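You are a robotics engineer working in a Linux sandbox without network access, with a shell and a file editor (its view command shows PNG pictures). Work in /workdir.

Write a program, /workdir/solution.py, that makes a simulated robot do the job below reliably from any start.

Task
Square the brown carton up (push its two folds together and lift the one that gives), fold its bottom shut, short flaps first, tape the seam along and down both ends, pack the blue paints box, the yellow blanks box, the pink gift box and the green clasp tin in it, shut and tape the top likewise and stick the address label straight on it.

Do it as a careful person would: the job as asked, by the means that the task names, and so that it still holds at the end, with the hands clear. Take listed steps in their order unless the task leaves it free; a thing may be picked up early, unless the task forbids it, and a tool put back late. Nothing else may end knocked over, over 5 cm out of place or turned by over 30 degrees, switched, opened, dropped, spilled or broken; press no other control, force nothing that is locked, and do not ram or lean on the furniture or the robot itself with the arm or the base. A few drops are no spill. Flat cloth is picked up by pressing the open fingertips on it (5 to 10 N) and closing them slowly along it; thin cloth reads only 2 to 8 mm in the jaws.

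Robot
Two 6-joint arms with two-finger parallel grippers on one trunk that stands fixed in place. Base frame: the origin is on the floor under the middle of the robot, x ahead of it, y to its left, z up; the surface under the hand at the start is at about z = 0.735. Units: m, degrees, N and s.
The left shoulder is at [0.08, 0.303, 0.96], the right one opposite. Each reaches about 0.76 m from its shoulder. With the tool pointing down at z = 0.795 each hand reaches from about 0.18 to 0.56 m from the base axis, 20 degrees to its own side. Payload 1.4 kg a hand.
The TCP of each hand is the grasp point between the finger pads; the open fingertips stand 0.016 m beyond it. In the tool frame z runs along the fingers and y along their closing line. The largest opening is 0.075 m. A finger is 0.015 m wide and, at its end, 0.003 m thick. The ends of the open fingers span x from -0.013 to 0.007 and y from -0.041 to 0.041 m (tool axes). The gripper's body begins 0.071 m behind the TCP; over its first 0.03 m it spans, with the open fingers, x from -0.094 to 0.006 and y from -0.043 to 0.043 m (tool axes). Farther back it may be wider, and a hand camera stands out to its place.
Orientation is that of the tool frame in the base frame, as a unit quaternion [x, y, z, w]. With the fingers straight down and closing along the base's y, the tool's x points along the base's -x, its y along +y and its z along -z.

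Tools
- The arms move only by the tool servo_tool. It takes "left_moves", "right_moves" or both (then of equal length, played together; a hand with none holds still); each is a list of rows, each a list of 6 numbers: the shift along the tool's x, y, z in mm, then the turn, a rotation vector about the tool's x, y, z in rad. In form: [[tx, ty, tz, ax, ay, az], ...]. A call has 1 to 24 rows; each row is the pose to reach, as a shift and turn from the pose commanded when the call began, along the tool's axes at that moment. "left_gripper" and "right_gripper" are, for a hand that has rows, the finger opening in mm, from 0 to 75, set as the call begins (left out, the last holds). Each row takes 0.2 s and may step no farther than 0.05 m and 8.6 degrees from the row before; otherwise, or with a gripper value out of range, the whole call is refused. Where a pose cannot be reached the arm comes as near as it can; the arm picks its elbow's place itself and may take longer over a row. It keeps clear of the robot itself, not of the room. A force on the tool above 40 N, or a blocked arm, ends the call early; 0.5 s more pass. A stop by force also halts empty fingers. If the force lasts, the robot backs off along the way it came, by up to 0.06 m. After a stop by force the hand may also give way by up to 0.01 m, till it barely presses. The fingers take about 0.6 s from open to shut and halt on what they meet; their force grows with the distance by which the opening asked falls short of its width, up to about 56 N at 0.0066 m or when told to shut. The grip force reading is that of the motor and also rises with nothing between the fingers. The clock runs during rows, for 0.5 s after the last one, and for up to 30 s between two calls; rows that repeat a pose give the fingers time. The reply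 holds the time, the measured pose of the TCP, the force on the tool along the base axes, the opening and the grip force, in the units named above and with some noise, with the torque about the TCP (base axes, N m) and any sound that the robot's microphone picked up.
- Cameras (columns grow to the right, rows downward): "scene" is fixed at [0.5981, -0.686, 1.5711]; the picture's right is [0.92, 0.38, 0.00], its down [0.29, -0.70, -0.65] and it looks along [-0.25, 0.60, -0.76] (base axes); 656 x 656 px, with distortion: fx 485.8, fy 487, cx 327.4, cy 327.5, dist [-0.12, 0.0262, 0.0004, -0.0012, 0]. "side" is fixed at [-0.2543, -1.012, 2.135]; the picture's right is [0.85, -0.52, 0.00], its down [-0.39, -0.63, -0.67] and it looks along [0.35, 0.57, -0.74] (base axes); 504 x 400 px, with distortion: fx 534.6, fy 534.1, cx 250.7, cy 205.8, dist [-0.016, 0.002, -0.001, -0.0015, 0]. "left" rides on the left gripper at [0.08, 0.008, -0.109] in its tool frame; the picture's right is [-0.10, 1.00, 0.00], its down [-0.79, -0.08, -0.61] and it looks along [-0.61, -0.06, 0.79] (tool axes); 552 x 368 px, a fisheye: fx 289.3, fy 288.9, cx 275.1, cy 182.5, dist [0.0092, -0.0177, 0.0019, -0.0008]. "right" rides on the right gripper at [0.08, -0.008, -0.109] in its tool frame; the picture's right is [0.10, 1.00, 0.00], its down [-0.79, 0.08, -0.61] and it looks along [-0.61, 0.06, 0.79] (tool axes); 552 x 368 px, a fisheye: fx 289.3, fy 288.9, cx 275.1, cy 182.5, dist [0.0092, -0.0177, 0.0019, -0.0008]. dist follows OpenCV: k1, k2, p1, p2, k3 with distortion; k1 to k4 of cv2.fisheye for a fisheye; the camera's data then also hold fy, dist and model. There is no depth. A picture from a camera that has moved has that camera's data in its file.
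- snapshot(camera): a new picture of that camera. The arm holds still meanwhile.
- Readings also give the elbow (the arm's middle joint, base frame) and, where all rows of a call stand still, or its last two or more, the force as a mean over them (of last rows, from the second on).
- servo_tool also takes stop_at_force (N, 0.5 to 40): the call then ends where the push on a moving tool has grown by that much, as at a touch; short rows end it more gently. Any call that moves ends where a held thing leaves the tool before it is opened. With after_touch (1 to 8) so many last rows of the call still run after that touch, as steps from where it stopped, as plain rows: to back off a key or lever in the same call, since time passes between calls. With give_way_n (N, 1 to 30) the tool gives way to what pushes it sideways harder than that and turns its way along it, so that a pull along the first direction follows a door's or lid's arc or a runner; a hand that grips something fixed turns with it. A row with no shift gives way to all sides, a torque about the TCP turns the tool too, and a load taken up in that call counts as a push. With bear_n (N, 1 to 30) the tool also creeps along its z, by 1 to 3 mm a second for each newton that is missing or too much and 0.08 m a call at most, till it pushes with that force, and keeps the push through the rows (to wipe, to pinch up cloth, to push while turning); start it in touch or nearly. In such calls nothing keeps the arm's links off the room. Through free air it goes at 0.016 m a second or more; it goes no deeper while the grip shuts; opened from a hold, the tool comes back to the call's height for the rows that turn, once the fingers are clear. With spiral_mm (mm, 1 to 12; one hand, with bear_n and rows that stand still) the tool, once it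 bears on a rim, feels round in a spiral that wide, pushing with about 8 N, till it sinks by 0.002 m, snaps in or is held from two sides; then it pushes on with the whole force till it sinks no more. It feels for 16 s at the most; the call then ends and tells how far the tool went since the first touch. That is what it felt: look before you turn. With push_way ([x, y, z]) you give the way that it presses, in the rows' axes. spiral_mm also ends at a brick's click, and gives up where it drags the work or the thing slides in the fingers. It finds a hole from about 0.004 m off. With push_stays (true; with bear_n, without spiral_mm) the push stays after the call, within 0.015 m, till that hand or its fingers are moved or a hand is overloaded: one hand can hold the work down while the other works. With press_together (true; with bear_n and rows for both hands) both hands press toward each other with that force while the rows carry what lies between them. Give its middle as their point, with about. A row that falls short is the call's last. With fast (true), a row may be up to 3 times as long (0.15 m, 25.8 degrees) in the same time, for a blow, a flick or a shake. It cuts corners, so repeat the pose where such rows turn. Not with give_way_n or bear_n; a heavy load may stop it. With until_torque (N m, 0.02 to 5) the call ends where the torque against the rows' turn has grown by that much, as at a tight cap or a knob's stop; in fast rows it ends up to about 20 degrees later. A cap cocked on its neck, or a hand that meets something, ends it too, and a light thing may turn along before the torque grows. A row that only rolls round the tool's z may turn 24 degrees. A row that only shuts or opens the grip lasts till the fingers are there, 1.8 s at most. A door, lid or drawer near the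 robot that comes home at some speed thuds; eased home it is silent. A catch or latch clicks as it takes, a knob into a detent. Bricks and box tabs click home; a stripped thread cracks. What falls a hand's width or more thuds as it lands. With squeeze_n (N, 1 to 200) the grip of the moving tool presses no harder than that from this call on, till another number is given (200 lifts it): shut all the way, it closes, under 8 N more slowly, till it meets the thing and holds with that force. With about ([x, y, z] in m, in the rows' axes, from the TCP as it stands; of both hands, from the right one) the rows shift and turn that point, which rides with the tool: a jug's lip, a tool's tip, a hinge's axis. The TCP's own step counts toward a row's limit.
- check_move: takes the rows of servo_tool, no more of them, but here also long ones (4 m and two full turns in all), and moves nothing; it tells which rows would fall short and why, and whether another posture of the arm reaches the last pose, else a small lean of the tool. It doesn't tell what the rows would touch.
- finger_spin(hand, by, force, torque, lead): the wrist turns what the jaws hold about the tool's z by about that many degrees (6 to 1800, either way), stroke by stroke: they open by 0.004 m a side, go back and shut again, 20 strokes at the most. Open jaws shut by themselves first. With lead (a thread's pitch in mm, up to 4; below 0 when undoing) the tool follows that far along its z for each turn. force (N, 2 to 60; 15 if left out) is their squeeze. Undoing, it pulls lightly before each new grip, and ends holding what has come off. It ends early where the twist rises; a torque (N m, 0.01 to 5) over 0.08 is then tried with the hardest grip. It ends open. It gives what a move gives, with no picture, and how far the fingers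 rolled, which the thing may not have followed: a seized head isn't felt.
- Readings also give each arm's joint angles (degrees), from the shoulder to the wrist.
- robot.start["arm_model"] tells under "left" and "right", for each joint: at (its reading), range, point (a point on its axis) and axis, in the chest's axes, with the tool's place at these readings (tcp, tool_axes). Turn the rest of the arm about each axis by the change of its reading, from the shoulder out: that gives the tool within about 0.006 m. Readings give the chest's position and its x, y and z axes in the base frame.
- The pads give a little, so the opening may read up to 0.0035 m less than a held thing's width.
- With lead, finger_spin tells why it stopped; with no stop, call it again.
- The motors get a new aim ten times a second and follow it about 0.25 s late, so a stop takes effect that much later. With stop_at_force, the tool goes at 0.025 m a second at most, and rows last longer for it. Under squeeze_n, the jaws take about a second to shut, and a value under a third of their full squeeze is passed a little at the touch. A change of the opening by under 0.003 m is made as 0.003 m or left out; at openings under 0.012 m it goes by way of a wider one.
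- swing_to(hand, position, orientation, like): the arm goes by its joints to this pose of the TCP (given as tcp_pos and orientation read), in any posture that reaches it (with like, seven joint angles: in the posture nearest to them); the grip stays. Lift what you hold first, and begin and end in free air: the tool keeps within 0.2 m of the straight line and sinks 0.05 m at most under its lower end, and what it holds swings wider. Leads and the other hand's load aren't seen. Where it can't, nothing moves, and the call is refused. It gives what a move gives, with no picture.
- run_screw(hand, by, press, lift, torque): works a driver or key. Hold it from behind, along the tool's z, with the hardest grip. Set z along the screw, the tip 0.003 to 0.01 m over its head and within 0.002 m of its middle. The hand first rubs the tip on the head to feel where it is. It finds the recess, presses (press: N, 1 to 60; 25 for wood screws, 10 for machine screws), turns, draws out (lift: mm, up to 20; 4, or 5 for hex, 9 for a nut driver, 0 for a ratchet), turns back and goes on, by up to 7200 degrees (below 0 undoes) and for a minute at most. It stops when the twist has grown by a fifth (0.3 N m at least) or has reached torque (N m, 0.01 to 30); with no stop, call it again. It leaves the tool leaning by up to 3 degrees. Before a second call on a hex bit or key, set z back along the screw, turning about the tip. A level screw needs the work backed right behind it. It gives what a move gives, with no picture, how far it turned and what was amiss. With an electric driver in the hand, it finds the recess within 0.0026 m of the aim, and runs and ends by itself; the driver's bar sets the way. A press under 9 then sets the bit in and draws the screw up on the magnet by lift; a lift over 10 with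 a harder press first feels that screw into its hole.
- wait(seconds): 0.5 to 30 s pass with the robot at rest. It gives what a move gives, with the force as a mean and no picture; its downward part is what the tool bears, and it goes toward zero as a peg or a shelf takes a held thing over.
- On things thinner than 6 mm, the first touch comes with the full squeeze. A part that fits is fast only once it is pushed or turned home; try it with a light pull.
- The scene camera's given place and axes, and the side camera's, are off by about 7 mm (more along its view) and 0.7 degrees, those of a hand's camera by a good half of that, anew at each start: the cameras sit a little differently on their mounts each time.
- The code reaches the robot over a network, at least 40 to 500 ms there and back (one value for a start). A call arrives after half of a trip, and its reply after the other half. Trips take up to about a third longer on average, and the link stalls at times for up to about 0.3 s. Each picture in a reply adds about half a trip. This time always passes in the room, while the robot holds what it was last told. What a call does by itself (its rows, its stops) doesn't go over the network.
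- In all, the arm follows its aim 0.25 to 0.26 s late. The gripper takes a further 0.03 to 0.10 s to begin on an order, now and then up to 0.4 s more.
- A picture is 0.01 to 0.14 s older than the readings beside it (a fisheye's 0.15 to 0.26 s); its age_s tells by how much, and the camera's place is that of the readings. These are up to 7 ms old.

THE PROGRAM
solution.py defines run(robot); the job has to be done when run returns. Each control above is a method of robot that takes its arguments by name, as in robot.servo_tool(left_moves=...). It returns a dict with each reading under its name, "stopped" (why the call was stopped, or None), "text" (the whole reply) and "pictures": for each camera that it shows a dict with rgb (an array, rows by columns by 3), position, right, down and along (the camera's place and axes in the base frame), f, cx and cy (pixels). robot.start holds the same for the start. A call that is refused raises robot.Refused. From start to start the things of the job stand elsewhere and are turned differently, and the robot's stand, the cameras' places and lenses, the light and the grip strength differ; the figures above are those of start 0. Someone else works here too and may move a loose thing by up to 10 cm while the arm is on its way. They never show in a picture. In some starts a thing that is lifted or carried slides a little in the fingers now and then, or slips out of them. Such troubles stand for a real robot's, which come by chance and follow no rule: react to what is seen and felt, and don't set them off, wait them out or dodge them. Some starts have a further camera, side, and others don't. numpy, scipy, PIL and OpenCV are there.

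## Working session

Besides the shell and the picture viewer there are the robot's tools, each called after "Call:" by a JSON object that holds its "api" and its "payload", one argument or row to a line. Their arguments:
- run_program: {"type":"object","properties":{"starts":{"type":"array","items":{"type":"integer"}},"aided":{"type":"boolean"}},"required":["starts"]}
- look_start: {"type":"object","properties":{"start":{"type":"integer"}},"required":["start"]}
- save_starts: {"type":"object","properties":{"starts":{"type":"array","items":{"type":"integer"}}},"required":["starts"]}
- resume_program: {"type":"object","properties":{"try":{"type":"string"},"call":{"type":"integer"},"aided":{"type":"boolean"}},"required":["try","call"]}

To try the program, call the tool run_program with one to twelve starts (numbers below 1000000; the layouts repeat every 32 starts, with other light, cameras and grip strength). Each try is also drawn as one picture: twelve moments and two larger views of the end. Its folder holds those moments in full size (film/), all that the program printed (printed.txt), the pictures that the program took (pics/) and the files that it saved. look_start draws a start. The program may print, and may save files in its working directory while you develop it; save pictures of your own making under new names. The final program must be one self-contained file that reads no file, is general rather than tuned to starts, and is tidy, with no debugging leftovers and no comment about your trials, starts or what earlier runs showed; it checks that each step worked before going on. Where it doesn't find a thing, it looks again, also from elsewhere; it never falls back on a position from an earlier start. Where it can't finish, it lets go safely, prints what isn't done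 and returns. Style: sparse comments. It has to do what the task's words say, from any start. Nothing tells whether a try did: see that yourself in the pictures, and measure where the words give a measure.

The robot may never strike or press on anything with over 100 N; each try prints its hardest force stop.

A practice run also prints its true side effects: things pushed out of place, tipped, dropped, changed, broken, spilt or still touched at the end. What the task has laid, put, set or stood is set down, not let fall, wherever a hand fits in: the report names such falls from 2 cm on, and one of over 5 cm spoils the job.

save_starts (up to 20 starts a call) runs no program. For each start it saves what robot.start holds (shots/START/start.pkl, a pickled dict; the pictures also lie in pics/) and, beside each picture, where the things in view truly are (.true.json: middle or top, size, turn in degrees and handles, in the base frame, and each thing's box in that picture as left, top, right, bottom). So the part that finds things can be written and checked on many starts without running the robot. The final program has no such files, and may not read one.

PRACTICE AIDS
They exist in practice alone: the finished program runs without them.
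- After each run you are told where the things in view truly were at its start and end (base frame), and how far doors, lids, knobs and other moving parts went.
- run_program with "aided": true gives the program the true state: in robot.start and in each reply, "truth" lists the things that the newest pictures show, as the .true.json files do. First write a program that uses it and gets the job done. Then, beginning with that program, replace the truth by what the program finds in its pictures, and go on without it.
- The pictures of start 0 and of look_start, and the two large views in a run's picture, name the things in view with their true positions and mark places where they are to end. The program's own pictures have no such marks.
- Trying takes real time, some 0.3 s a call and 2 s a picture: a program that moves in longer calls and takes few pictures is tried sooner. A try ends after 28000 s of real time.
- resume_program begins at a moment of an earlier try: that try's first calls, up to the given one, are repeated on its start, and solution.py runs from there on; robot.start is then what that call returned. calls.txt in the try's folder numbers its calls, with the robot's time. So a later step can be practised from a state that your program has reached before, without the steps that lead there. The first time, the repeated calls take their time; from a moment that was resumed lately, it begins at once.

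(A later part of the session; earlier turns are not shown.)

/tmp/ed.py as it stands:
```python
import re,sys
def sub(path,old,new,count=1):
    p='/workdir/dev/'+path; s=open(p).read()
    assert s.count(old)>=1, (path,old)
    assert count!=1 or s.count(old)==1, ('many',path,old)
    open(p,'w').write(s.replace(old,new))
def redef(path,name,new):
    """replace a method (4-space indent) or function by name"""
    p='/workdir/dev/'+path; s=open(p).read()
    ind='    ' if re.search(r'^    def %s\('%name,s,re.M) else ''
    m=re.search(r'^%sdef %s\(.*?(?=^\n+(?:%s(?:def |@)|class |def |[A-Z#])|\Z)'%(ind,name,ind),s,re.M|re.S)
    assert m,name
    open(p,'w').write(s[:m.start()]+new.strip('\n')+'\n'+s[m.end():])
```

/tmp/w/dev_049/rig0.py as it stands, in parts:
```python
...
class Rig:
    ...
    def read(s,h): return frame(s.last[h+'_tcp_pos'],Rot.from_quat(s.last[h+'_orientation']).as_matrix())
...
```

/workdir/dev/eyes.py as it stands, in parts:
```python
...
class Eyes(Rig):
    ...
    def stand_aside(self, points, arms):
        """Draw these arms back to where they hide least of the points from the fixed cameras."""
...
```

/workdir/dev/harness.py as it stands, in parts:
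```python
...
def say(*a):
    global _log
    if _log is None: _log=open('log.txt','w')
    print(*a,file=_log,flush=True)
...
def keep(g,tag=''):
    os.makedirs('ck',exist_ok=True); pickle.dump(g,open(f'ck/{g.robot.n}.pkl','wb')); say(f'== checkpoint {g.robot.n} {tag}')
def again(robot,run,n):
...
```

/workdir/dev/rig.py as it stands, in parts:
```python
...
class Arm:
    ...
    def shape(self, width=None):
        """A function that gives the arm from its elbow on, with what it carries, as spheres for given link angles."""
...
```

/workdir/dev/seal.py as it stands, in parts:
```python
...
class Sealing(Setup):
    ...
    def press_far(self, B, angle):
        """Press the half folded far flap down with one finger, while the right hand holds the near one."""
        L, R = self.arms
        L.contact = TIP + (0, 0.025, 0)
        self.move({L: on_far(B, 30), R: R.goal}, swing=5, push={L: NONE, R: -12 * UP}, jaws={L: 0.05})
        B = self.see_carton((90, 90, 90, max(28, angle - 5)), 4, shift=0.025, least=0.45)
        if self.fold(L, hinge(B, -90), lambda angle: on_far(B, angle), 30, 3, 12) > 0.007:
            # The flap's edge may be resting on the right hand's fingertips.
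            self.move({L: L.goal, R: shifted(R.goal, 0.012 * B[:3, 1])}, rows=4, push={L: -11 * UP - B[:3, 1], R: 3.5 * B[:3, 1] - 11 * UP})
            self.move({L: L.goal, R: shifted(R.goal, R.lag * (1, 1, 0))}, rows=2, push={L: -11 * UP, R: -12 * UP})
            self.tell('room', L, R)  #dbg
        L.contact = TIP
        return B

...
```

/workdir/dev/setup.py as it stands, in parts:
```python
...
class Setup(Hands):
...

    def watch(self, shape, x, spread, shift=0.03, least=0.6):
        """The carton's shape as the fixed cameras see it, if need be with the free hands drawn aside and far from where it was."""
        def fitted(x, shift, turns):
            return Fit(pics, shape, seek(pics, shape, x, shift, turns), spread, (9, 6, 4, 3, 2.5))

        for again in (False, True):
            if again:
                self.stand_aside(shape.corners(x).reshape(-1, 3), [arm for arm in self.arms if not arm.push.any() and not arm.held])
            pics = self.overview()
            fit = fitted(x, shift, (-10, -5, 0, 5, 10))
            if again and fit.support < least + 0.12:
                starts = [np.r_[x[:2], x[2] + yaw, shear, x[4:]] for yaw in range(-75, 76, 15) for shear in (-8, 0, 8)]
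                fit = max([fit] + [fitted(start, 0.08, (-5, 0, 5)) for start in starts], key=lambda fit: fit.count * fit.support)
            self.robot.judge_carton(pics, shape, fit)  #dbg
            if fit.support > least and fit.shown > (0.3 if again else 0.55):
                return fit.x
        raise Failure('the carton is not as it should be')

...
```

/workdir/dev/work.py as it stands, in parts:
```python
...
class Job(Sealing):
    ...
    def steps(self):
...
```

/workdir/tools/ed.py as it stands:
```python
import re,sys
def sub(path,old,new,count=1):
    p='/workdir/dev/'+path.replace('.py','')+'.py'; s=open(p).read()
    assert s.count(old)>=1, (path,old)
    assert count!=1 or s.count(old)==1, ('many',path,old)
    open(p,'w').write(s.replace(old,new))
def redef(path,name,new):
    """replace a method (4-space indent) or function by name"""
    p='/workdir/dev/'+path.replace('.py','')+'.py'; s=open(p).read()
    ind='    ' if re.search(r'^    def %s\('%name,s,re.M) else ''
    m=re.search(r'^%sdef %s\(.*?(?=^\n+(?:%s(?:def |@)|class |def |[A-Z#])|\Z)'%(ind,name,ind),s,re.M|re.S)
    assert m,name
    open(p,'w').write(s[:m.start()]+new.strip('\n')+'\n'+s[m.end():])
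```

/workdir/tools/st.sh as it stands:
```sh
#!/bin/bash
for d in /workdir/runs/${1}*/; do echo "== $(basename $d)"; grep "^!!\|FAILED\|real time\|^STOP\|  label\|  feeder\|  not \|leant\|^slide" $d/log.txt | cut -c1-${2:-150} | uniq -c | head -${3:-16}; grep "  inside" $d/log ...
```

```bash
cd /workdir; grep -v "sighting\|^  File\|^    \|^Trace\|^rig\|^$" runs/104_start251/log.txt | cut -c1-210 | head -90
```

```text
##### shutting and taping the bottom 170
172 carton [0.424 0.005] [116.   6.   0.   0.   0.   0.] 0.88/86/0.4 0.78/31/0.5 | C[0.5, 0.029, 0.861] y111 t90 bbfk=-5.1 bwk=92 lw=88
176 carton [0.429 0.005] [111.   0.   0.   0.   0.   0.] 0.77/167/1.0 0.94/61/0.8 | C[0.5, 0.029, 0.861] y111 t90 bbfk=-5.1 bwk=92 rw=88
181 ('spread', 2) l lag [-2. -6.  5.] P [ 2.  2. -0.] r lag [3. 5. 3.] P [-2. -2.  0.] 
182 ('spread', 3.5) l lag [ 1. -5.  5.] P [ 3.  2. -0.] r lag [1. 5. 3.] P [-3. -3.  0.] 
186 carton [0.449 0.007] [122.   0.  -2.   1.  -6.  -0.] 0.33/38/0.5 0.54/28/0.6 | C[0.505, 0.014, 0.861] y95 t90 bbfk=-5.9 bwk=81.9 lw=98.1 rw=98.1
190 carton [0.434 0.001] [95. -9.  2.  2. -7.  2.] 0.94/219/1.0 0.89/56/0.8 | C[0.505, 0.014, 0.861] y95 t90 bbfk=-5.9 bwk=81.9 rw=98.1
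192 carton [0.434 0.   ] [95. -9.  2.  2. -7.  2.] 0.91/212/1.0 0.87/55/0.8 | C[0.505, 0.014, 0.861] y95 t90 bbfk=-5.9 bwk=81.9 rw=98.1
197 clasp l lag [ 2. -1.  1.] P [-0. -5.  1.] r lag [2. 1. 1.] P [-1.  4.  1.] 
198 turned l lag [ 0. -6.  1.] P [ 2. -3.  1.] r lag [1. 1. 0.] P [-3.  4.  1.] 
203 carton [0.427 0.001] [112.  -3.   2.   2.  -7.   2.] 0.89/127/0.7 0.89/41/0.6 | C[0.495, 0.031, 0.861] y113 t90 bbfk=-5.9 bwk=88.2 lw=91.8 rw=91.8
208 45 l lag [-3.  6. -0.] P [ 1. -3. -2.] r lag [ 1. -9.  1.] P [-1.  3. -2.] 
209 90 l lag [ 1. -0.  2.] P [-0.  0. -2.] r lag [-1. -3.  4.] P [ 0.  1. -3.] 
210 135 l lag [ 0. -0. -1.] P [-1.  2. -2.] r lag [-2. -2.  2.] P [ 1. -1. -3.] 
211 150 l lag [-5. 10. -7.] P [-1.  3.  1.] r lag [-0. -4. -1.] P [ 1. -3. -3.] 
212 172 l lag [-3.  4.  1.] P [-1.  3. -0.] r lag [-7.  0.  7.] P [ 3. -4. -3.] 
216 carton [0.425 0.007] [112.   0.  97.  94.  -6.   3.] 0.95/109/0.5 0.89/49/0.7 | C[0.494, 0.032, 0.861] y113 t90 bbfk=-4.9 bwk=91.7 lbf=92.7 lw=88.3 rbf=91.9 rw=88.3
== checkpoint 216 short
  flaps -7,3:0.88/246 -7,3:0.88/246 64,3:0.83/221 57,3:0.83/219
222 carton [0.427 0.009] [113.   1.  96.  96.  -7.   3.] 0.89/187/1.0 0.87/60/0.8 | C[0.494, 0.032, 0.861] y113 t90 bbfk=-4.9 bwk=91.7 lbf=92.7 rbf=91.9 rw=88.3
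224 carton [0.427 0.009] [113.   1.  96.  96.  -7.   3.] 0.89/186/1.0 0.90/62/0.8 | C[0.494, 0.032, 0.861] y113 t90 bbfk=-4.9 bwk=91.7 lbf=92.7 rbf=91.9 rw=88.3
226 carton [0.427 0.009] [113.   1.  95.  96.  -7.   3.] 0.89/186/1.0 0.86/59/0.8 | C[0.494, 0.032, 0.861] y113 t90 bbfk=-4.9 bwk=91.7 lbf=92.7 rbf=91.9 rw=88.3
231 pinch l lag [ 0.  0. -2.] P [-0.  0.  1.] r lag [-1.  2. -0.] P [ 1. -0.  0.] 
233 (4, 11, 80) r lag [ 5.  8. 18.] P [ 4.  2. -1.] l lag [ 1.  1. -4.] P [-5. -1.  0.] 
234 (np.float64(3.1), 8, 36) r lag [-13.  -3. -19.] P [ 5.  1. -1.] l lag [ 9.  5. -3.] P [-5. -0.  1.] 
235 (np.float64(5.1), 17, 76) r lag [ 4.  9. 17.] P [ 5.  1. -0.] l lag [ 9.  4. -3.] P [-8. -1.  1.] 
236 (np.float64(5.7), 26, 73) r lag [ 3. 11. 15.] P [ 5.  1. -4.] l lag [ 8.  4. -3.] P [-8. -1.  1.] 
237 (np.float64(6.4), 35, 72) r lag [ 4. 12. 15.] P [ 5.  1. -5.] l lag [ 8.  4. -3.] P [-8. -1.  1.] 
238 (np.float64(7.2), 42, 71) r lag [ 5. 13. 15.] P [ 4.  1. -6.] l lag [ 8.  4. -3.] P [-7. -1.  1.] 
239 (np.float64(8.1), 53, 68) r lag [ 5. 14. 11.] P [ 2. -1. -7.] l lag [ 6.  2. -3.] P [-6. -0.  1.] 
240 (np.float64(8.5), 70, 56) r lag [ 1. 10.  1.] P [-0. -2. -7.] l lag [ 4.  0. -3.] P [-4.  1.  1.] 
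241 (np.float64(7.9), 80, 53) r lag [3. 2. 7.] P [  1.   1. -10.] l lag [ 3. -1. -3.] P [-2.  2.  1.] 
242 flat r lag [2. 0. 4.] P [  2.   1. -13.] l lag [ 4. -1. -3.] P [-2.  2.  1.] 
243 twist l lag [ 2.  5. -3.] P [-2.  0.  0.] 
246 carton [0.44  0.015] [112.  -4.  90.  90.  92.  31.] 0.87/85/0.5 0.91/31/0.4 | C[0.496, 0.038, 0.861] y114 t90 bbfk=90.5 btfk=7.8 bwk=88.8 fbf=24.7 lbf=93.1 lw=91.2 rbf=91.9 rw=91.2
249 carton [0.439 0.015] [112.  -4.  90.  89.  92.  31.] 0.86/83/0.5 0.80/28/0.4 | C[0.497, 0.038, 0.861] y114 t90 bbfk=90.5 btfk=7.7 bwk=88.8 fbf=24.3 lbf=93.1 lw=91.2 rbf=91.9
251 (3, 71, 73) l lag [-25.  -2. -18.] P [0. 0. 0.] r lag [6. 0. 5.] P [  2.   2. -12.] 
252 (np.float64(2.0), 78, 48) l lag [11.  3.  7.] P [ 1.  0. -4.] r lag [4. 1. 5.] P [ -3.  -1. -11.] 
253 flat l lag [-12.  -4.  -2.] P [  3.  -1. -13.] r lag [ 5. -0.  4.] P [ -1.  -0. -13.] 
257 hold l lag [-6. -9. -1.] P [  0.   1. -14.] 
  flaps 41,16:0.54/45 41,94:0.49/41 92,20:0.75/53 93,93:0.64/50
  flaps 59,57:0.26/20 72,90:0.73/51 87,16:0.81/64 87,90:0.90/74
261 carton [0.441 0.015] [111.  -4.  90.  90.  90.  90.] 0.90/63/0.4 0.92/23/0.4 | C[0.5, 0.04, 0.861] y114 t90 bbfk=90.7 bwk=88.9 fbf=17.4 ftf=3.9 lbf=98.8 lw=91.1 rbf=94.7 rw=91.1
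265 carton [0.438 0.015] [115.  -1.  90.  90.  90.  90.] 0.77/118/0.9 0.79/37/0.7 | C[0.5, 0.04, 0.861] y114 t90 bbfk=90.7 btfk=4.5 bwk=89 fbf=17.4 ftf=3.7 lbf=98.8 rbf=94.9 rw=91
269 saw gun [ 0.516 -0.468 65.534] 0.94/109 err [-0.6 -7.6  0.5]
274 took gun 0.0217 [-0.002  0.    -0.002]
== checkpoint 275 gun
278 roll [-153.75  -45.    112.      0.      0.  ] at [-152.    1.  -47.] P [-0.2  0.6  0.4]  
279 roll [-123.75  -45.    112.      1.      0.  ] at [-133.   -4.  -45.] P [ 2.3 -0.8 -0.9]  
280 roll [-129.75  -56.    112.      0.      0.  ] at [-128.    1.  -56.] P [-0.4  1.2  0.7]  
281 roll [-123.75  -52.    112.      2.      0.  ] at [-124.   -0.  -54.] P [1.7 1.  0.4]  
282 roll [-123.75  -46.    112.      5.5     0.5 ] at [-120.   -2.  -44.] P [4.3 2.6 1.7]  
283 roll [-123.75  -12.    112.      5.5     0.5 ] at [-121.   -5.   -7.] P [4.1 3.  1.7]  
284 roll [-153.75  -12.    112.      0.      0.  ] at [-153.   -0.  -12.] P [-0.4  1.2  0.8]  
!! tape_end (0.055,) the tape does not take hold
300 saw gun [ 0.516 -0.469 66.723] 0.96/112 err [ 0.1 -7.4 -0.3]
  flaps 62,19:0.87/229 62,91:0.75/174 88,19:0.81/213 88,91:0.70/162
305 carton [0.438 0.022] [110.   0.  94.  94.  62.  19.] 0.86/170/1.0 0.89/59/0.8 | C[0.509, 0.044, 0.861] y110 t90 bbfk=53.6 bwk=90.9 fbf=17.5 lbf=92.6 rbf=91.8 rw=89.1
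307 carton [0.438 0.022] [110.   0.  94.  94.  62.  19.] 0.85/169/1.0 0.89/59/0.8 | C[0.509, 0.044, 0.861] y110 t90 bbfk=53.6 bwk=90.9 fbf=17.5 lbf=92.6 rbf=91.8 rw=89.1
309 carton [0.438 0.022] [110.   0.  94.  94.  62.  19.] 0.86/171/1.0 0.89/59/0.8 | C[0.509, 0.044, 0.861] y110 t90 bbfk=53.6 bwk=90.9 fbf=17.5 lbf=92.6 rbf=91.8 rw=89.1
315 pinch l lag [ 1.  1. -1.] P [-1.  1.  1.] r lag [ 0.  1. -1.] P [-0. -0.  0.] 
317 (2, 68, 51) r lag [-3.  2. -0.] P [ 2.  1. -3.] l lag [ 4.  2. -1.] P [-3.  1.  0.] 
318 (np.float64(2.0), 76, 59) r lag [ 8.  3. 11.] P [ 0.  1. -4.] l lag [ 4.  2. -2.] P [-3.  1.  1.] 
319 flat r lag [3. 2. 4.] P [  0.   0. -13.] l lag [ 4.  2. -2.] P [-2.  1.  1.] 
320 twist l lag [ 1.  3. -0.] P [-1. -0. -1.] 
323 carton [0.439 0.026] [111.   0.  90.  93.  90.  27.] 0.84/80/0.5 0.84/27/0.4 | C[0.509, 0.048, 0.861] y111 t90 bbfk=90.5 btfk=2.7 bwk=91.3 fbf=25.5 lbf=92.6 lw=88.7 rbf=93.2 rw=88.7
326 carton [0.438 0.026] [111.   0.  90.  93.  90.  27.] 0.84/80/0.5 0.88/28/0.4 | C[0.508, 0.048, 0.861] y111 t90 bbfk=90.5 btfk=2.9 bwk=91.3 fbf=25.4 lbf=92.6 lw=88.7 rbf=93.5 rw=88.7
328 (3, 71, 72) l lag [-22.  -3. -17.] P [-0.  0.  1.] r lag [6. 1. 6.] P [  2.   1. -13.] 
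329 (np.float64(2.0), 78, 46) l lag [12.  4.  6.] P [ 1.  0. -3.] r lag [4. 2. 5.] P [ -3.  -1. -11.] 
330 flat l lag [-13.  -3.  -1.] P [  2.  -1. -14.] r lag [4. 1. 4.] P [ -1.  -0. -13.] 
334 hold l lag [-4. -9. -1.] P [ -0.   2. -14.] 
  flaps 33,21:0.54/41 33,90:0.47/38 92,41:0.75/51 92,95:0.64/52
  flaps 70,19:0.74/60 57,88:0.66/50 85,19:0.81/65 86,90:0.70/55
!! tape_end (0.055,) the long flaps are not shut
  flaps 60,20:0.90/235 58,91:0.77/178 67,20:0.91/236 89,91:0.72/166
345 carton [0.441 0.034] [108.   2.  94.  93.  63.  20.] 0.88/174/1.0 0.90/57/0.8 | C[0.514, 0.051, 0.861] y108 t90 bbfk=53.6 bwk=92.6 fbf=18.5 lbf=92.7 rbf=91.9 rw=87.4
347 carton [0.441 0.034] [108.   2.  94.  93.  63.  20.] 0.89/176/1.0 0.92/58/0.8 | C[0.514, 0.051, 0.861] y108 t90 bbfk=53.6 bwk=92.6 fbf=18.5 lbf=92.7 rbf=91.9 rw=87.4
352 clasp l lag [ 1. -1.  2.] P [ 2. -5. -1.] r lag [-0.  2. -3.] P [-3.  3.  2.] 
353 turned l lag [ 1. -4.  2.] P [ 2. -4. -0.] r lag [ 0.  2. -3.] P [-3.  3.  2.] 
358 carton [0.427 0.002] [112.   1.  94.  93.  63.  20.] 0.78/95/0.6 0.93/39/0.5 | C[0.499, 0.027, 0.861] y113 t90 bbfk=53.5 bwk=92 fbf=18.5 lbf=92.6 lw=88 rbf=91.8 rw=88
360 carton [0.427 0.002] [111.   1.  95.  93.  59.  20.] 0.79/95/0.6 0.93/40/0.5 | C[0.499, 0.027, 0.861] y113 t90 bbfk=53.5 bwk=92 fbf=18.5 lbf=92.6 lw=88 rbf=91.8 rw=88
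365 pinch l lag [1. 1. 0.] P [-0. -0.  0.] r lag [ 1. -1. -4.] P [-1. -1.  1.] 
367 (2, 69, 50) r lag [-3.  0. -1.] P [ 2.  1. -3.] l lag [3. 2. 0.] P [-1.  0. -1.] 
368 (np.float64(2.0), 76, 61) r lag [ 9.  5. 13.] P [ 1.  1. -4.] l lag [ 3.  2. -0.] P [-2.  0. -1.] 
369 (np.float64(3.0), 78, 52) r lag [ 4.  5. 11.] P [-0.  0. -7.] l lag [5. 4. 0.] P [ 1.  1. -1.] 
370 flat r lag [1. 2. 5.] P [  2.   1. -13.] l lag [ 3.  2. -0.] P [-1.  0. -1.] 
371 twist l lag [ 2.  2. -0.] P [-2.  1. -0.] 
374 carton [0.428 0.006] [112.   1.  90.  93.  90.  28.] 0.84/82/0.5 0.85/28/0.4 | C[0.498, 0.028, 0.861] y112 t90 bbfk=90.4 bwk=92.3 fbf=26.4 lbf=92.6 lw=87.7 rbf=91.8 rw=87.7
377 carton [0.428 0.006] [112.   1.  90.  91.  90.  28.] 0.83/81/0.5 0.88/29/0.4 | C[0.498, 0.028, 0.861] y112 t90 bbfk=90.4 bwk=92.3 fbf=26.3 lbf=92.6 lw=87.7 rbf=91.8 rw=87.7
379 (3, 72, 72) l lag [-24.  -2. -19.] P [0. 0. 1.] r lag [5. 3. 6.] P [  2.   1. -13.] 
```

```bash
cd /workdir; cat > /tmp/e1.py <<'E'
exec(open('tools/ed.py').read())
sub('setup',"def watch(self, shape, x, spread, shift=0.03, least=0.6):","def watch(self, shape, x, spread, shift=0.03, least=0.6, busy=False):")
sub('setup','''        for again in (False, True):
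            if again:
                self.stand_aside(shape.corners''','''        for again in (False, True)[busy:]:
            if again and not busy:
                self.stand_aside(shape.corners''')
sub('seal',"4, shift=0.025, least=0.45)","4, shift=0.025, least=0.45, busy=True)")
E
python3 /tmp/e1.py; grep -h "carton \[" runs/10[0-3]_*/log.txt | awk '{print}' | grep " 90\. .* [23][0-9]\.\]" | cut -c1-100 | head -30
```

```text
658 carton [ 0.431 -0.002] [113.   2.  90.  90.  90.  24.] 0.90/85/0.8 0.90/37/0.5 | C[0.507, 0.028,
251 carton [ 0.434 -0.006] [115.  -2.  90.  93.  89.  25.] 0.72/67/0.6 0.93/97/0.7 | C[0.512, 0.03, 
647 carton [0.432 0.002] [113.   1.  90.  91.  90.  25.] 0.97/64/0.6 0.94/60/0.7 | C[0.513, 0.032, 0
208 carton [ 0.434 -0.005] [115.  -2.  90.  92.  87.  25.] 0.95/108/0.7 0.73/72/0.7 | C[0.502, 0.031
599 carton [ 0.445 -0.007] [112.   1.  90.  90.  90.  25.] 0.95/72/0.7 0.97/63/0.6 | C[0.516, 0.022,
232 carton [ 0.432 -0.005] [115.  -0.  90.  89.  90.  24.] 0.70/86/0.6 0.97/89/0.7 | C[0.508, 0.03, 
672 carton [ 0.437 -0.001] [113.   0.  90.  89.  90.  24.] 0.85/70/0.5 0.99/74/0.7 | C[0.514, 0.03, 
220 carton [ 0.432 -0.001] [118.  -1.  91.  91.  90.  24.] 0.86/91/0.6 0.95/92/0.8 | C[0.499, 0.036,
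211 carton [ 0.435 -0.001] [117.  -2.  90.  91.  89.  27.] 0.69/101/0.8 0.82/86/0.6 | C[0.499, 0.038
603 carton [ 0.434 -0.007] [113.   1.  90.  90.  89.  25.] 0.91/85/0.7 0.94/79/0.7 | C[0.503, 0.025,
246 carton [ 0.436 -0.   ] [117.  -0.  90.  90.  89.  26.] 0.66/81/0.6 0.97/87/0.7 | C[0.511, 0.037,
651 carton [ 0.441 -0.013] [112.   0.  90.  89.  90.  24.] 0.91/72/0.5 0.97/74/0.7 | C[0.519, 0.016,
219 carton [0.435 0.001] [118.  -1.  91.  92.  90.  25.] 0.89/93/0.6 0.91/97/0.8 | C[0.503, 0.038, 0
686 carton [ 0.443 -0.013] [112.   1.  90.  90.  88.  24.] 0.80/69/0.6 0.95/69/0.7 | C[0.516, 0.015,
213 carton [ 0.483 -0.005] [117.  -2.  90.  92.  89.  24.] 0.78/100/0.6 0.97/97/0.8 | C[0.554, 0.034
633 carton [ 0.485 -0.004] [111.   1.  90.  90.  90.  22.] 0.92/87/0.6 0.94/63/0.7 | C[0.561, 0.024,
```

```bash
cd /workdir; cat > solution.py <<'E'
import sys; sys.path.insert(0,'/workdir/dev')
from work import *
from harness import *
@guarded
def run(robot):
    g=again(robot,'103_start251',170)
    for w,f in g.steps()[3:]:
        say('#####',w,g.robot.n); f(); keep(g,w)
    print('done')
E
```

```text
(no output)
```

Call:
{"api": "resume_program", "payload": {
  "try": "103_start251",
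  "call": 170,
  "aided": true
}}

```text
start 251: the program ran to its end; ended at 1747 s after 793 calls; force stops 0; side effects: none; picture: runs/105_start251/film.png
truly, at the start (base frame, m): brown carton middle [0.37, 0.062, 0.737], turned 6.0 degrees; blue paints box middle [0.414, 0.364, 0.754], turned 145.0 degrees; brown carton inside top [0.375, 0.018, 0.813], turned 6.0 degrees; yellow blanks box middle [0.597, 0.316, 0.752], turned 127.0 degrees; pink gift box middle [0.306, 0.433, 0.749], turned 164.0 degrees; green clasp tin middle [0.355, -0.374, 0.752], turned 32.0 degrees; address label middle [0.552, 0.443, 0.81], turned -85.0 degrees; red tape gun middle [0.44, -0.252, 0.764], turned 1.0 degrees; brown carton front top flap middle [0.361, 0.15, 0.737], turned to 0.0 degrees (shut 90.0, open 0.0); brown carton left top flap middle [0.326, 0.143, 0.743], turned to 0.0 degrees (shut 90.0, open 0.0); label feeder middle [0.578, 0.445, 0.772], turned -85.0 degrees; brown carton back top flap middle [0.51, 0.166, 0.746], turned to 0.0 degrees (shut 90.0, open 0.0); brown carton left wall middle [0.335, 0.058, 0.743], turned to 2.0 degrees (shut 90.0, open 0.0); brown carton back wall middle [0.519, 0.078, 0.746], turned to 178.0 degrees (shut 90.0, open 0.0); brown carton left bottom flap middle [0.345, -0.026, 0.743], turned to 0.0 degrees (shut 90.0, open 0.0); brown carton front bottom flap middle [0.38, -0.026, 0.737], turned to 0.0 degrees (shut 90.0, open 0.0)
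truly, at the end (base frame, m): brown carton middle [0.351, -0.028, 0.787], turned 112.0 degrees; address label middle [0.448, 0.014, 0.84], turned -158.0 degrees; brown carton right top flap middle [0.394, 0.068, 0.834], turned to 89.9 degrees (shut 90.0, open 0.0); brown carton right wall middle [0.381, 0.103, 0.787], turned to 91.2 degrees (shut 90.0, open 0.0); brown carton front top flap middle [0.387, -0.013, 0.838], turned to 90.2 degrees (shut 90.0, open 0.0); brown carton back top flap middle [0.46, 0.013, 0.838], turned to 90.3 degrees (shut 90.0, open 0.0); brown carton back wall middle [0.495, 0.028, 0.787], turned to 88.8 degrees (shut 90.0, open 0.0); label feeder middle [0.578, 0.445, 0.772], turned -85.0 degrees
truly, parts that move: brown carton front top flap turns from 90 (shut) to 0 (open) degrees: 0 at the start, -16.9 to 90.3 on the way, 90.2 at the end; brown carton left top flap turns from 90 (shut) to 0 (open) degrees: 0 at the start, -1.5 to 172 on the way, 93 at the end; brown carton back top flap turns from 90 (shut) to 0 (open) degrees: 0 at the start, -17 to 90.4 on the way, 90.3 at the end; brown carton left wall turns from 90 (shut) to 0 (open) degrees: 2 at the start, 2 to 103.8 on the way, 91.2 at the end; brown carton back wall turns from 90 (shut) to 0 (open) degrees: 178 at the start, 76.2 to 178 on the way, 88.8 at the end; brown carton left bottom flap turns from 90 (shut) to 0 (open) degrees: 0 at the start, 0 to 172 on the way, 89.7 at the end; brown carton front bottom flap turns from 90 (shut) to 0 (open) degrees: 0 at the start, -8.6 to 90.4 on the way, 90 at the end; brown carton back bottom flap turns from 90 (shut) to 0 (open) degrees: -5.1 at the start, -12.3 to 90.6 on the way, 90 at the end
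done
```

```bash
cd /workdir; tools/st.sh 105_start251 160 30; grep -A12 "^!!" runs/105_start251/log.txt | grep -v "^  File\|^    " | cut -c1-200 | head -30; python3 - <<'E'
from PIL import Image
im=Image.open('/workdir/runs/105_start251/film.png'); print(im.size)
E
ls runs/105_start251 runs/105_start251/film | head -40
```

```text
== 105_start251
      1 !! tape_end (0.055,) the long flaps are not shut
      1   feeder 0.0 0.0
      1   label [ 0.003 -0.027] -0.5625818472612991 1.0 75 0.9824561403508771
      1 real time 1254
blue 66 yellow 34 pink 48 green 40 
!! tape_end (0.055,) the long flaps are not shut
Traceback (most recent call last):
rig.Failure: the long flaps are not shut

  flaps 62,52:0.93/173 59,89:0.92/165 88,52:0.85/162 87,89:0.85/154
690 carton [0.428 0.015] [118.   1.  90.  90.  61.  89.] 0.98/133/1.0 0.74/32/0.8 | C[0.495, 0.045, 0.787] y-62 t90 btfk=53.2 bwk=88.8 ftf=52.3 ltf=93.3 lw=91.2
692 carton [0.428 0.015] [118.   1.  90.  90.  61.  89.] 0.98/134/1.0 0.74/32/0.8 | C[0.495, 0.045, 0.787] y-62 t90 btfk=53.2 bwk=88.8 ftf=52.3 ltf=93.3 lw=91.2
696 hold l lag [-2. -1.  1.] P [ -1.   1. -18.] 
  flaps 49,65:0.67/64 34,91:0.63/52 80,65:0.72/76 80,91:0.89/75
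(1280, 1000)
runs/105_start251:
calls.txt
ck
film
film.png
fits
log.txt
pics
printed.txt
snaps
solution.py
trace.txt

runs/105_start251/film:
00_348s.png
01_519s.png
02_724s.png
03_972s.png
04_1159s.png
05_1244s.png
06_1384s.png
07_1477s.png
08_1498s.png
09_1582s.png
10_1650s.png
11_1747s.png
```

View /workdir/runs/105_start251/film.png

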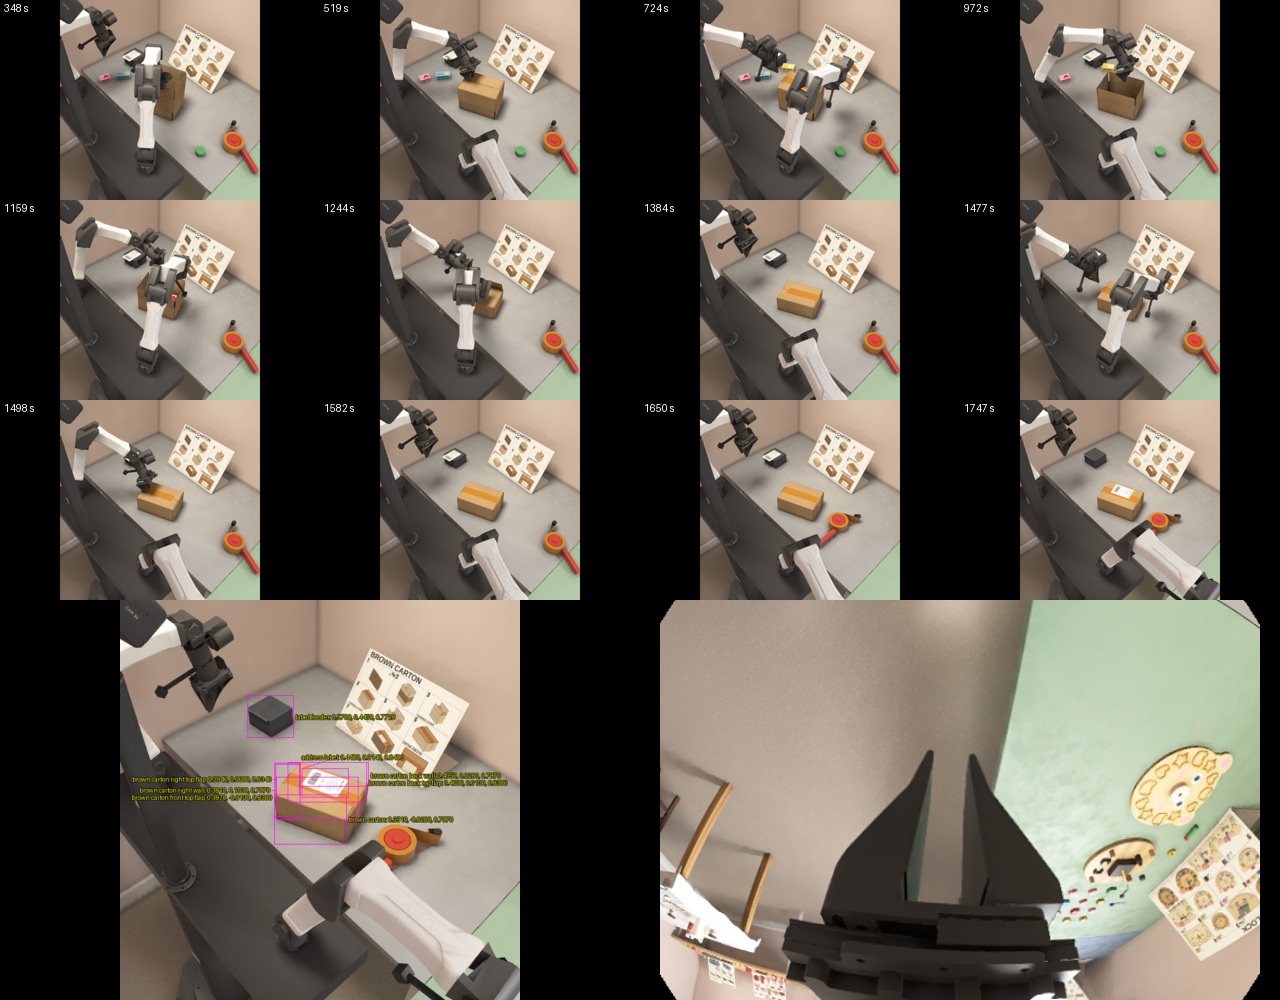

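```bash
cd /workdir; grep -B26 "^!! tape_end" runs/105_start251/log.txt | cut -c1-190; cat tools/build.py
```

```text
== checkpoint 636 short
  flaps -4,-2:0.94/211 -4,-1:0.93/209 24,-2:0.86/188 24,-1:0.85/185
642 carton [0.432 0.009] [115.   0.  96.  67.  -5.  -3.] 0.96/161/1.0 0.86/50/0.8 | C[0.499, 0.037, 0.787] y-65 t90 btfk=-4.5 bwk=88.8 ftf=-5 lbf=89.8 ltf=93.5 lw=91.2
644 carton [0.432 0.009] [115.   0.  96.  67.  -5.  -3.] 0.96/161/1.0 0.86/50/0.8 | C[0.499, 0.037, 0.787] y-65 t90 btfk=-4.5 bwk=88.8 ftf=-5 lbf=89.8 ltf=93.5 lw=91.2
646 carton [0.432 0.009] [115.   0.  96.  67.  -5.  -3.] 0.96/161/1.0 0.86/50/0.8 | C[0.499, 0.037, 0.787] y-65 t90 btfk=-4.5 bwk=88.8 ftf=-5 lbf=89.8 ltf=93.5 lw=91.2
652 pinch l lag [ 1. -1. -1.] P [-1.  1.  1.] r lag [-2.  4. -1.] P [ 0. -1. -2.] 
653 twist l lag [-2. -2. -3.] P [-2.  2. -2.] 
658 (4, 13, 77) r lag [ 5.  8. 15.] P [ 6.  3. -2.] l lag [-1. -0. -2.] P [-4. -1. -0.] 
659 (np.float64(3.2), 25, 71) r lag [ 1.  5. 10.] P [ 7.  4. -6.] l lag [-1.  0. -3.] P [-4. -0. -0.] 
660 (np.float64(3.3), 38, 68) r lag [2. 5. 9.] P [ 5.  2. -5.] l lag [-1.  0. -3.] P [-4. -0. -0.] 
661 (np.float64(3.4), 50, 66) r lag [2. 7. 8.] P [ 3.  1. -6.] l lag [-1.  0. -3.] P [-3.  0. -0.] 
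662 (np.float64(3.6), 60, 62) r lag [3. 8. 9.] P [ 1.  0. -6.] l lag [ 0.  2. -3.] P [-1.  0. -0.] 
663 (np.float64(4.0), 69, 58) r lag [ 4.  9. 10.] P [-0. -1. -6.] l lag [ 1.  3. -2.] P [-1.  1. -0.] 
664 (np.float64(4.7), 80, 52) r lag [3. 6. 7.] P [ 0. -0. -7.] l lag [ 1.  3. -2.] P [-0.  1. -0.] 
665 flat r lag [0. 2. 5.] P [  3.   2. -14.] l lag [ 0.  2. -2.] P [-2.  1. -0.] 
668 carton [0.433 0.014] [116.   0.  90.  91.  90.  26.] 0.97/68/0.4 0.83/24/0.4 | C[0.5, 0.043, 0.787] y-64 t90 bbfk=90 btfk=90.3 bwk=88.8 ftf=24.4 ltf=93.4 lw=91.2 rbf=89.7 rtf=90 rw=91.2
669 (3, 42, 63) l lag [ 6. -1.  6.] P [-4.  0. -1.] r lag [3. 5. 6.] P [  3.   1. -13.] 
670 (np.float64(3.2), 48, 62) l lag [ 7. -1. 11.] P [-1. -1. -5.] r lag [3. 5. 5.] P [  1.   1. -13.] 
671 (np.float64(4.3), 52, 59) l lag [10. -1. 12.] P [-2. -1. -6.] r lag [3. 5. 5.] P [  1.   0. -13.] 
672 (np.float64(5.9), 60, 61) l lag [ 7. -3.  9.] P [-3. -0. -6.] r lag [4. 4. 6.] P [  2.   1. -12.] 
673 (np.float64(6.7), 74, 59) l lag [ 4. -3.  3.] P [-3.  2. -5.] r lag [3. 5. 5.] P [  1.   1. -13.] 
674 (np.float64(6.6), 83, 58) l lag [ 4. -3.  5.] P [-1.  1. -7.] r lag [3. 4. 4.] P [ -0.  -0. -12.] 
675 flat l lag [-1. -0.  2.] P [  3.  -2. -14.] r lag [2. 5. 4.] P [ -0.  -1. -12.] 
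679 hold l lag [ 2. -9. -0.] P [ -0.   2. -13.] 
  flaps 25,33:0.54/35 40,85:0.52/46 83,33:0.75/54 84,94:0.67/56
  flaps 34,33:0.48/30 54,90:0.52/33 87,72:0.87/69 87,90:0.77/63
!! tape_end (0.055,) the long flaps are not shut
"""build.py clean|dbg"""
import sys,re,ast
if sys.argv[1]=='dbg':
    open('/workdir/solution.py','w').write("import sys; sys.path.insert(0,'/workdir/dev')\nimport work\nfrom harness import guarded\nrun=guarded(work.run)\n"); sys.exit()
HEAD='''"""Squares up a flat carton, tapes its bottom, packs it, tapes its top and labels it, with two soft arms."""
import contextlib
import itertools
import math
import re

import cv2
import numpy as np
from scipy.optimize import least_squares
from scipy.spatial.distance import cdist
from scipy.spatial.transform import Rotation as Rot
'''
TITLES=dict(geo='Geometry',kin='Kinematics',rig='Moving the arms',see='Pictures and outlines',things='The things of the job',eyes='Finding things',hands='Handling things',setup='Squaring the carton',seal='Shutting and taping',work='The job')
out=[HEAD]
for m,title in TITLES.items():
    lines=[l for l in open(f'/workdir/dev/{m}.py').read().split('\n') if not l.endswith('#dbg') and not re.match(r'(from \S+ import|import )',l)]
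    if m=='geo':
        src='\n'.join(lines); lines=src[:src.index('    def local_ray')].split('\n')
    body='\n'.join(lines).strip('\n')
    body=re.sub(r'\n{3,}(?=    )','\n\n',body); body=re.sub(r'\n{4,}','\n\n\n',body)
    out.append(f'\n# {title}\n\n'+body+'\n')
src='\n'.join(out)
tree=ast.parse(src)
for w in ('say(','self.tell','checkpoint','traceback','Spy','#dbg'): assert w not in src,w
names=[n.name for n in ast.walk(tree) if isinstance(n,(ast.FunctionDef,ast.ClassDef))]+[t.id for n in tree.body if isinstance(n,ast.Assign) for x in n.targets for t in ast.walk(x) if isinstance(t,ast.Name)]
print('unused:',[n for n in names if len(re.findall(r'\b%s\b'%n,src))<2 and n not in('run','__init__')])
top=[n.name for n in tree.body if isinstance(n,(ast.FunctionDef,ast.ClassDef))]+[t.id for n in tree.body if isinstance(n,ast.Assign) for x in n.targets for t in ast.walk(x) if isinstance(t,ast.Name)]
print('twice:',{n for n in top if top.count(n)>1},'lines',src.count('\n'),'longest',max(map(len,src.split('\n'))))
open(sys.argv[2] if sys.argv[2:] else '/workdir/solution.py','w').write(src)
```

```bash
cd /workdir; sed -i 's/^import contextlib$/import contextlib\nimport copy/' tools/build.py; python3 tools/build.py clean; python3 -m pyflakes solution.py 2>&1 | head; python3 - <<'E'
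import ast,builtins,symtable
src=open('/workdir/solution.py').read()
ns={}; exec(compile(src,'s','exec'),ns)
def walk(t):
    for s in t.get_symbols():
        if s.is_global() and s.is_referenced() and s.get_name() not in ns and not hasattr(builtins,s.get_name()): print('undefined',s.get_name(),t.get_name())
    for c in t.get_children(): walk(c)
walk(symtable.symtable(src,'s','exec'))
import re
for m in ('contextlib','copy','itertools','math','re'): print(m,len(re.findall(r'\b%s\.'%m,src)))
E
sed -n 1,150p solution.py
```

```text
unused: []
twice: {'BULK', 'LIES', 'SHAPES'} lines 2350 longest 155
python3.13: No module named pyflakes
undefined lean top
undefined tint top
undefined p top
undefined size top
undefined R top
undefined x top
undefined y top
undefined z top
undefined h top
contextlib 2
copy 1
itertools 9
math 12
re 2
"""Squares up a flat carton, tapes its bottom, packs it, tapes its top and labels it, with two soft arms."""
import contextlib
import copy
import itertools
import math
import re

import cv2
import numpy as np
from scipy.optimize import least_squares
from scipy.spatial.distance import cdist
from scipy.spatial.transform import Rotation as Rot


# Geometry

def vec(*a):
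    return np.array(a, float)


def unit(v):
    return np.asarray(v, float) / np.linalg.norm(v)


def frame(p=(0, 0, 0), R=None):
    T = np.eye(4)
    T[:3, 3] = p
    if R is not None:
        T[:3, :3] = R
    return T


def turn(axis, deg):
    return cv2.Rodrigues(unit(axis) * np.radians(deg))[0]


def rx(deg):
    c, s = math.cos(math.radians(deg)), math.sin(math.radians(deg))
    return np.array([(1, 0, 0), (0, c, -s), (0, s, c)])


def ry(deg):
    c, s = math.cos(math.radians(deg)), math.sin(math.radians(deg))
    return np.array([(c, 0, s), (0, 1, 0), (-s, 0, c)])


def rz(deg):
    c, s = math.cos(math.radians(deg)), math.sin(math.radians(deg))
    return np.array([(c, -s, 0), (s, c, 0), (0, 0, 1)])


def inv(T):
    return frame(-T[:3, :3].T @ T[:3, 3], T[:3, :3].T)


def at(T, p):
    return np.asarray(p, float) @ T[:3, :3].T + T[:3, 3]


def rotvec(R):
    return Rot.from_matrix(R).as_rotvec()


def twist(x):
    return frame(x[:3], cv2.Rodrigues(np.array(x[3:6], float))[0])


def shifted(T, d):
    return frame(T[:3, 3] + d, T[:3, :3])


def blend(A, B, s):
    w = rotvec(A[:3, :3].T @ B[:3, :3])
    return frame(A[:3, 3] * (1 - s) + B[:3, 3] * s, A[:3, :3] @ Rot.from_rotvec(w * s).as_matrix())


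def apart(A, B):
    return np.linalg.norm(A[:3, 3] - B[:3, 3]), np.degrees(np.linalg.norm(rotvec(A[:3, :3].T @ B[:3, :3])))


def wrap(deg, period=360):
    return (deg + period / 2) % period - period / 2


def heading(v):
    return np.degrees(np.arctan2(v[1], v[0]))


DOWN = np.diag([-1.0, 1.0, -1.0])


def down(yaw=0, pitch=0, roll=0):
    """Fingers down, leaned forward by pitch towards the heading yaw, then rolled."""
    return rz(yaw) @ ry(-pitch) @ DOWN @ rz(roll)


class View:
    """One picture with its lens and pose."""

    def __init__(self, pic):
        self.rgb = np.ascontiguousarray(pic['rgb'])
        axes = np.column_stack([pic['right'], pic['down'], pic['along']])
        self.T = frame(pic['position'], Rot.from_matrix(axes).as_matrix())
        self.f = vec(pic['f'], pic.get('fy', pic['f']))
        self.c = vec(pic['cx'], pic['cy'])
        self.k = np.array(pic.get('dist', np.zeros(5)), float)
        self.fisheye = pic.get('model') == 'fisheye'
        self.h, self.w = self.rgb.shape[:2]

    def lens(self, P):
        k = self.k
        if self.fisheye:
            r = np.hypot(P[..., 0], P[..., 1]) + 1e-12
            t = np.arctan2(r, P[..., 2])
            u = np.minimum(t, 1.4) ** 2
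            s = t * (1 + u * (k[0] + u * (k[1] + u * (k[2] + u * k[3])))) / r
            return P[..., :2] * s[..., None] * self.f + self.c
        z = np.maximum(P[..., 2], 1e-3)
        x, y = P[..., 0] / z, P[..., 1] / z
        u = np.minimum(x * x + y * y, 1.5)
        s = 1 + u * (k[0] + u * (k[1] + u * k[4]))
        xd = x * s + 2 * k[2] * x * y + k[3] * (u + 2 * x * x)
        yd = y * s + k[2] * (u + 2 * y * y) + 2 * k[3] * x * y
        return np.stack([xd, yd], -1) * self.f + self.c

    def pixel(self, P, T=None):
        return self.lens(at(inv(self.T if T is None else T), P))


# Kinematics

UPPER, FORE, CRANK, NECK = 0.264, 0.2522, 13.76, 0.074
WRIST = vec(-0.044, 0, -0.1664)
LOW, HIGH = vec(-140, -86, 4, -86, -86, -116), vec(140, 116, 173, 86, 86, 116)


def forward(side, q):
    """Tool pose and the six joint axes (point, direction) for the angles heading, shoulder, elbow, pitch, yaw, roll."""
    base = vec(0.06, 0.3 * side, 0.96)
    H = rz(q[0])
    n = H[:, 1]
    shoulder = base + 0.02 * H[:, 0]
    elbow = shoulder + UPPER * (H @ ry(q[1]))[:, 2]
    knuckle = elbow + FORE * (H @ ry(q[1] + q[2] - CRANK))[:, 2]
    N = H @ ry(q[1] + q[2] + q[3])
    wrist = knuckle + NECK * N[:, 2]
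    R = N @ rx(-q[4]) @ rz(q[5])
    points = np.array([base, shoulder, elbow, knuckle, wrist, wrist])
    axes = np.array([(0, 0, 1), n, n, n, -N[:, 0], R[:, 2]])
    return frame(wrist - R @ WRIST, R), points, axes
```

```bash
cd /workdir; cp solution.py old/clean_105.py; python3 tools/build.py dbg
```

```text
(no output)
```

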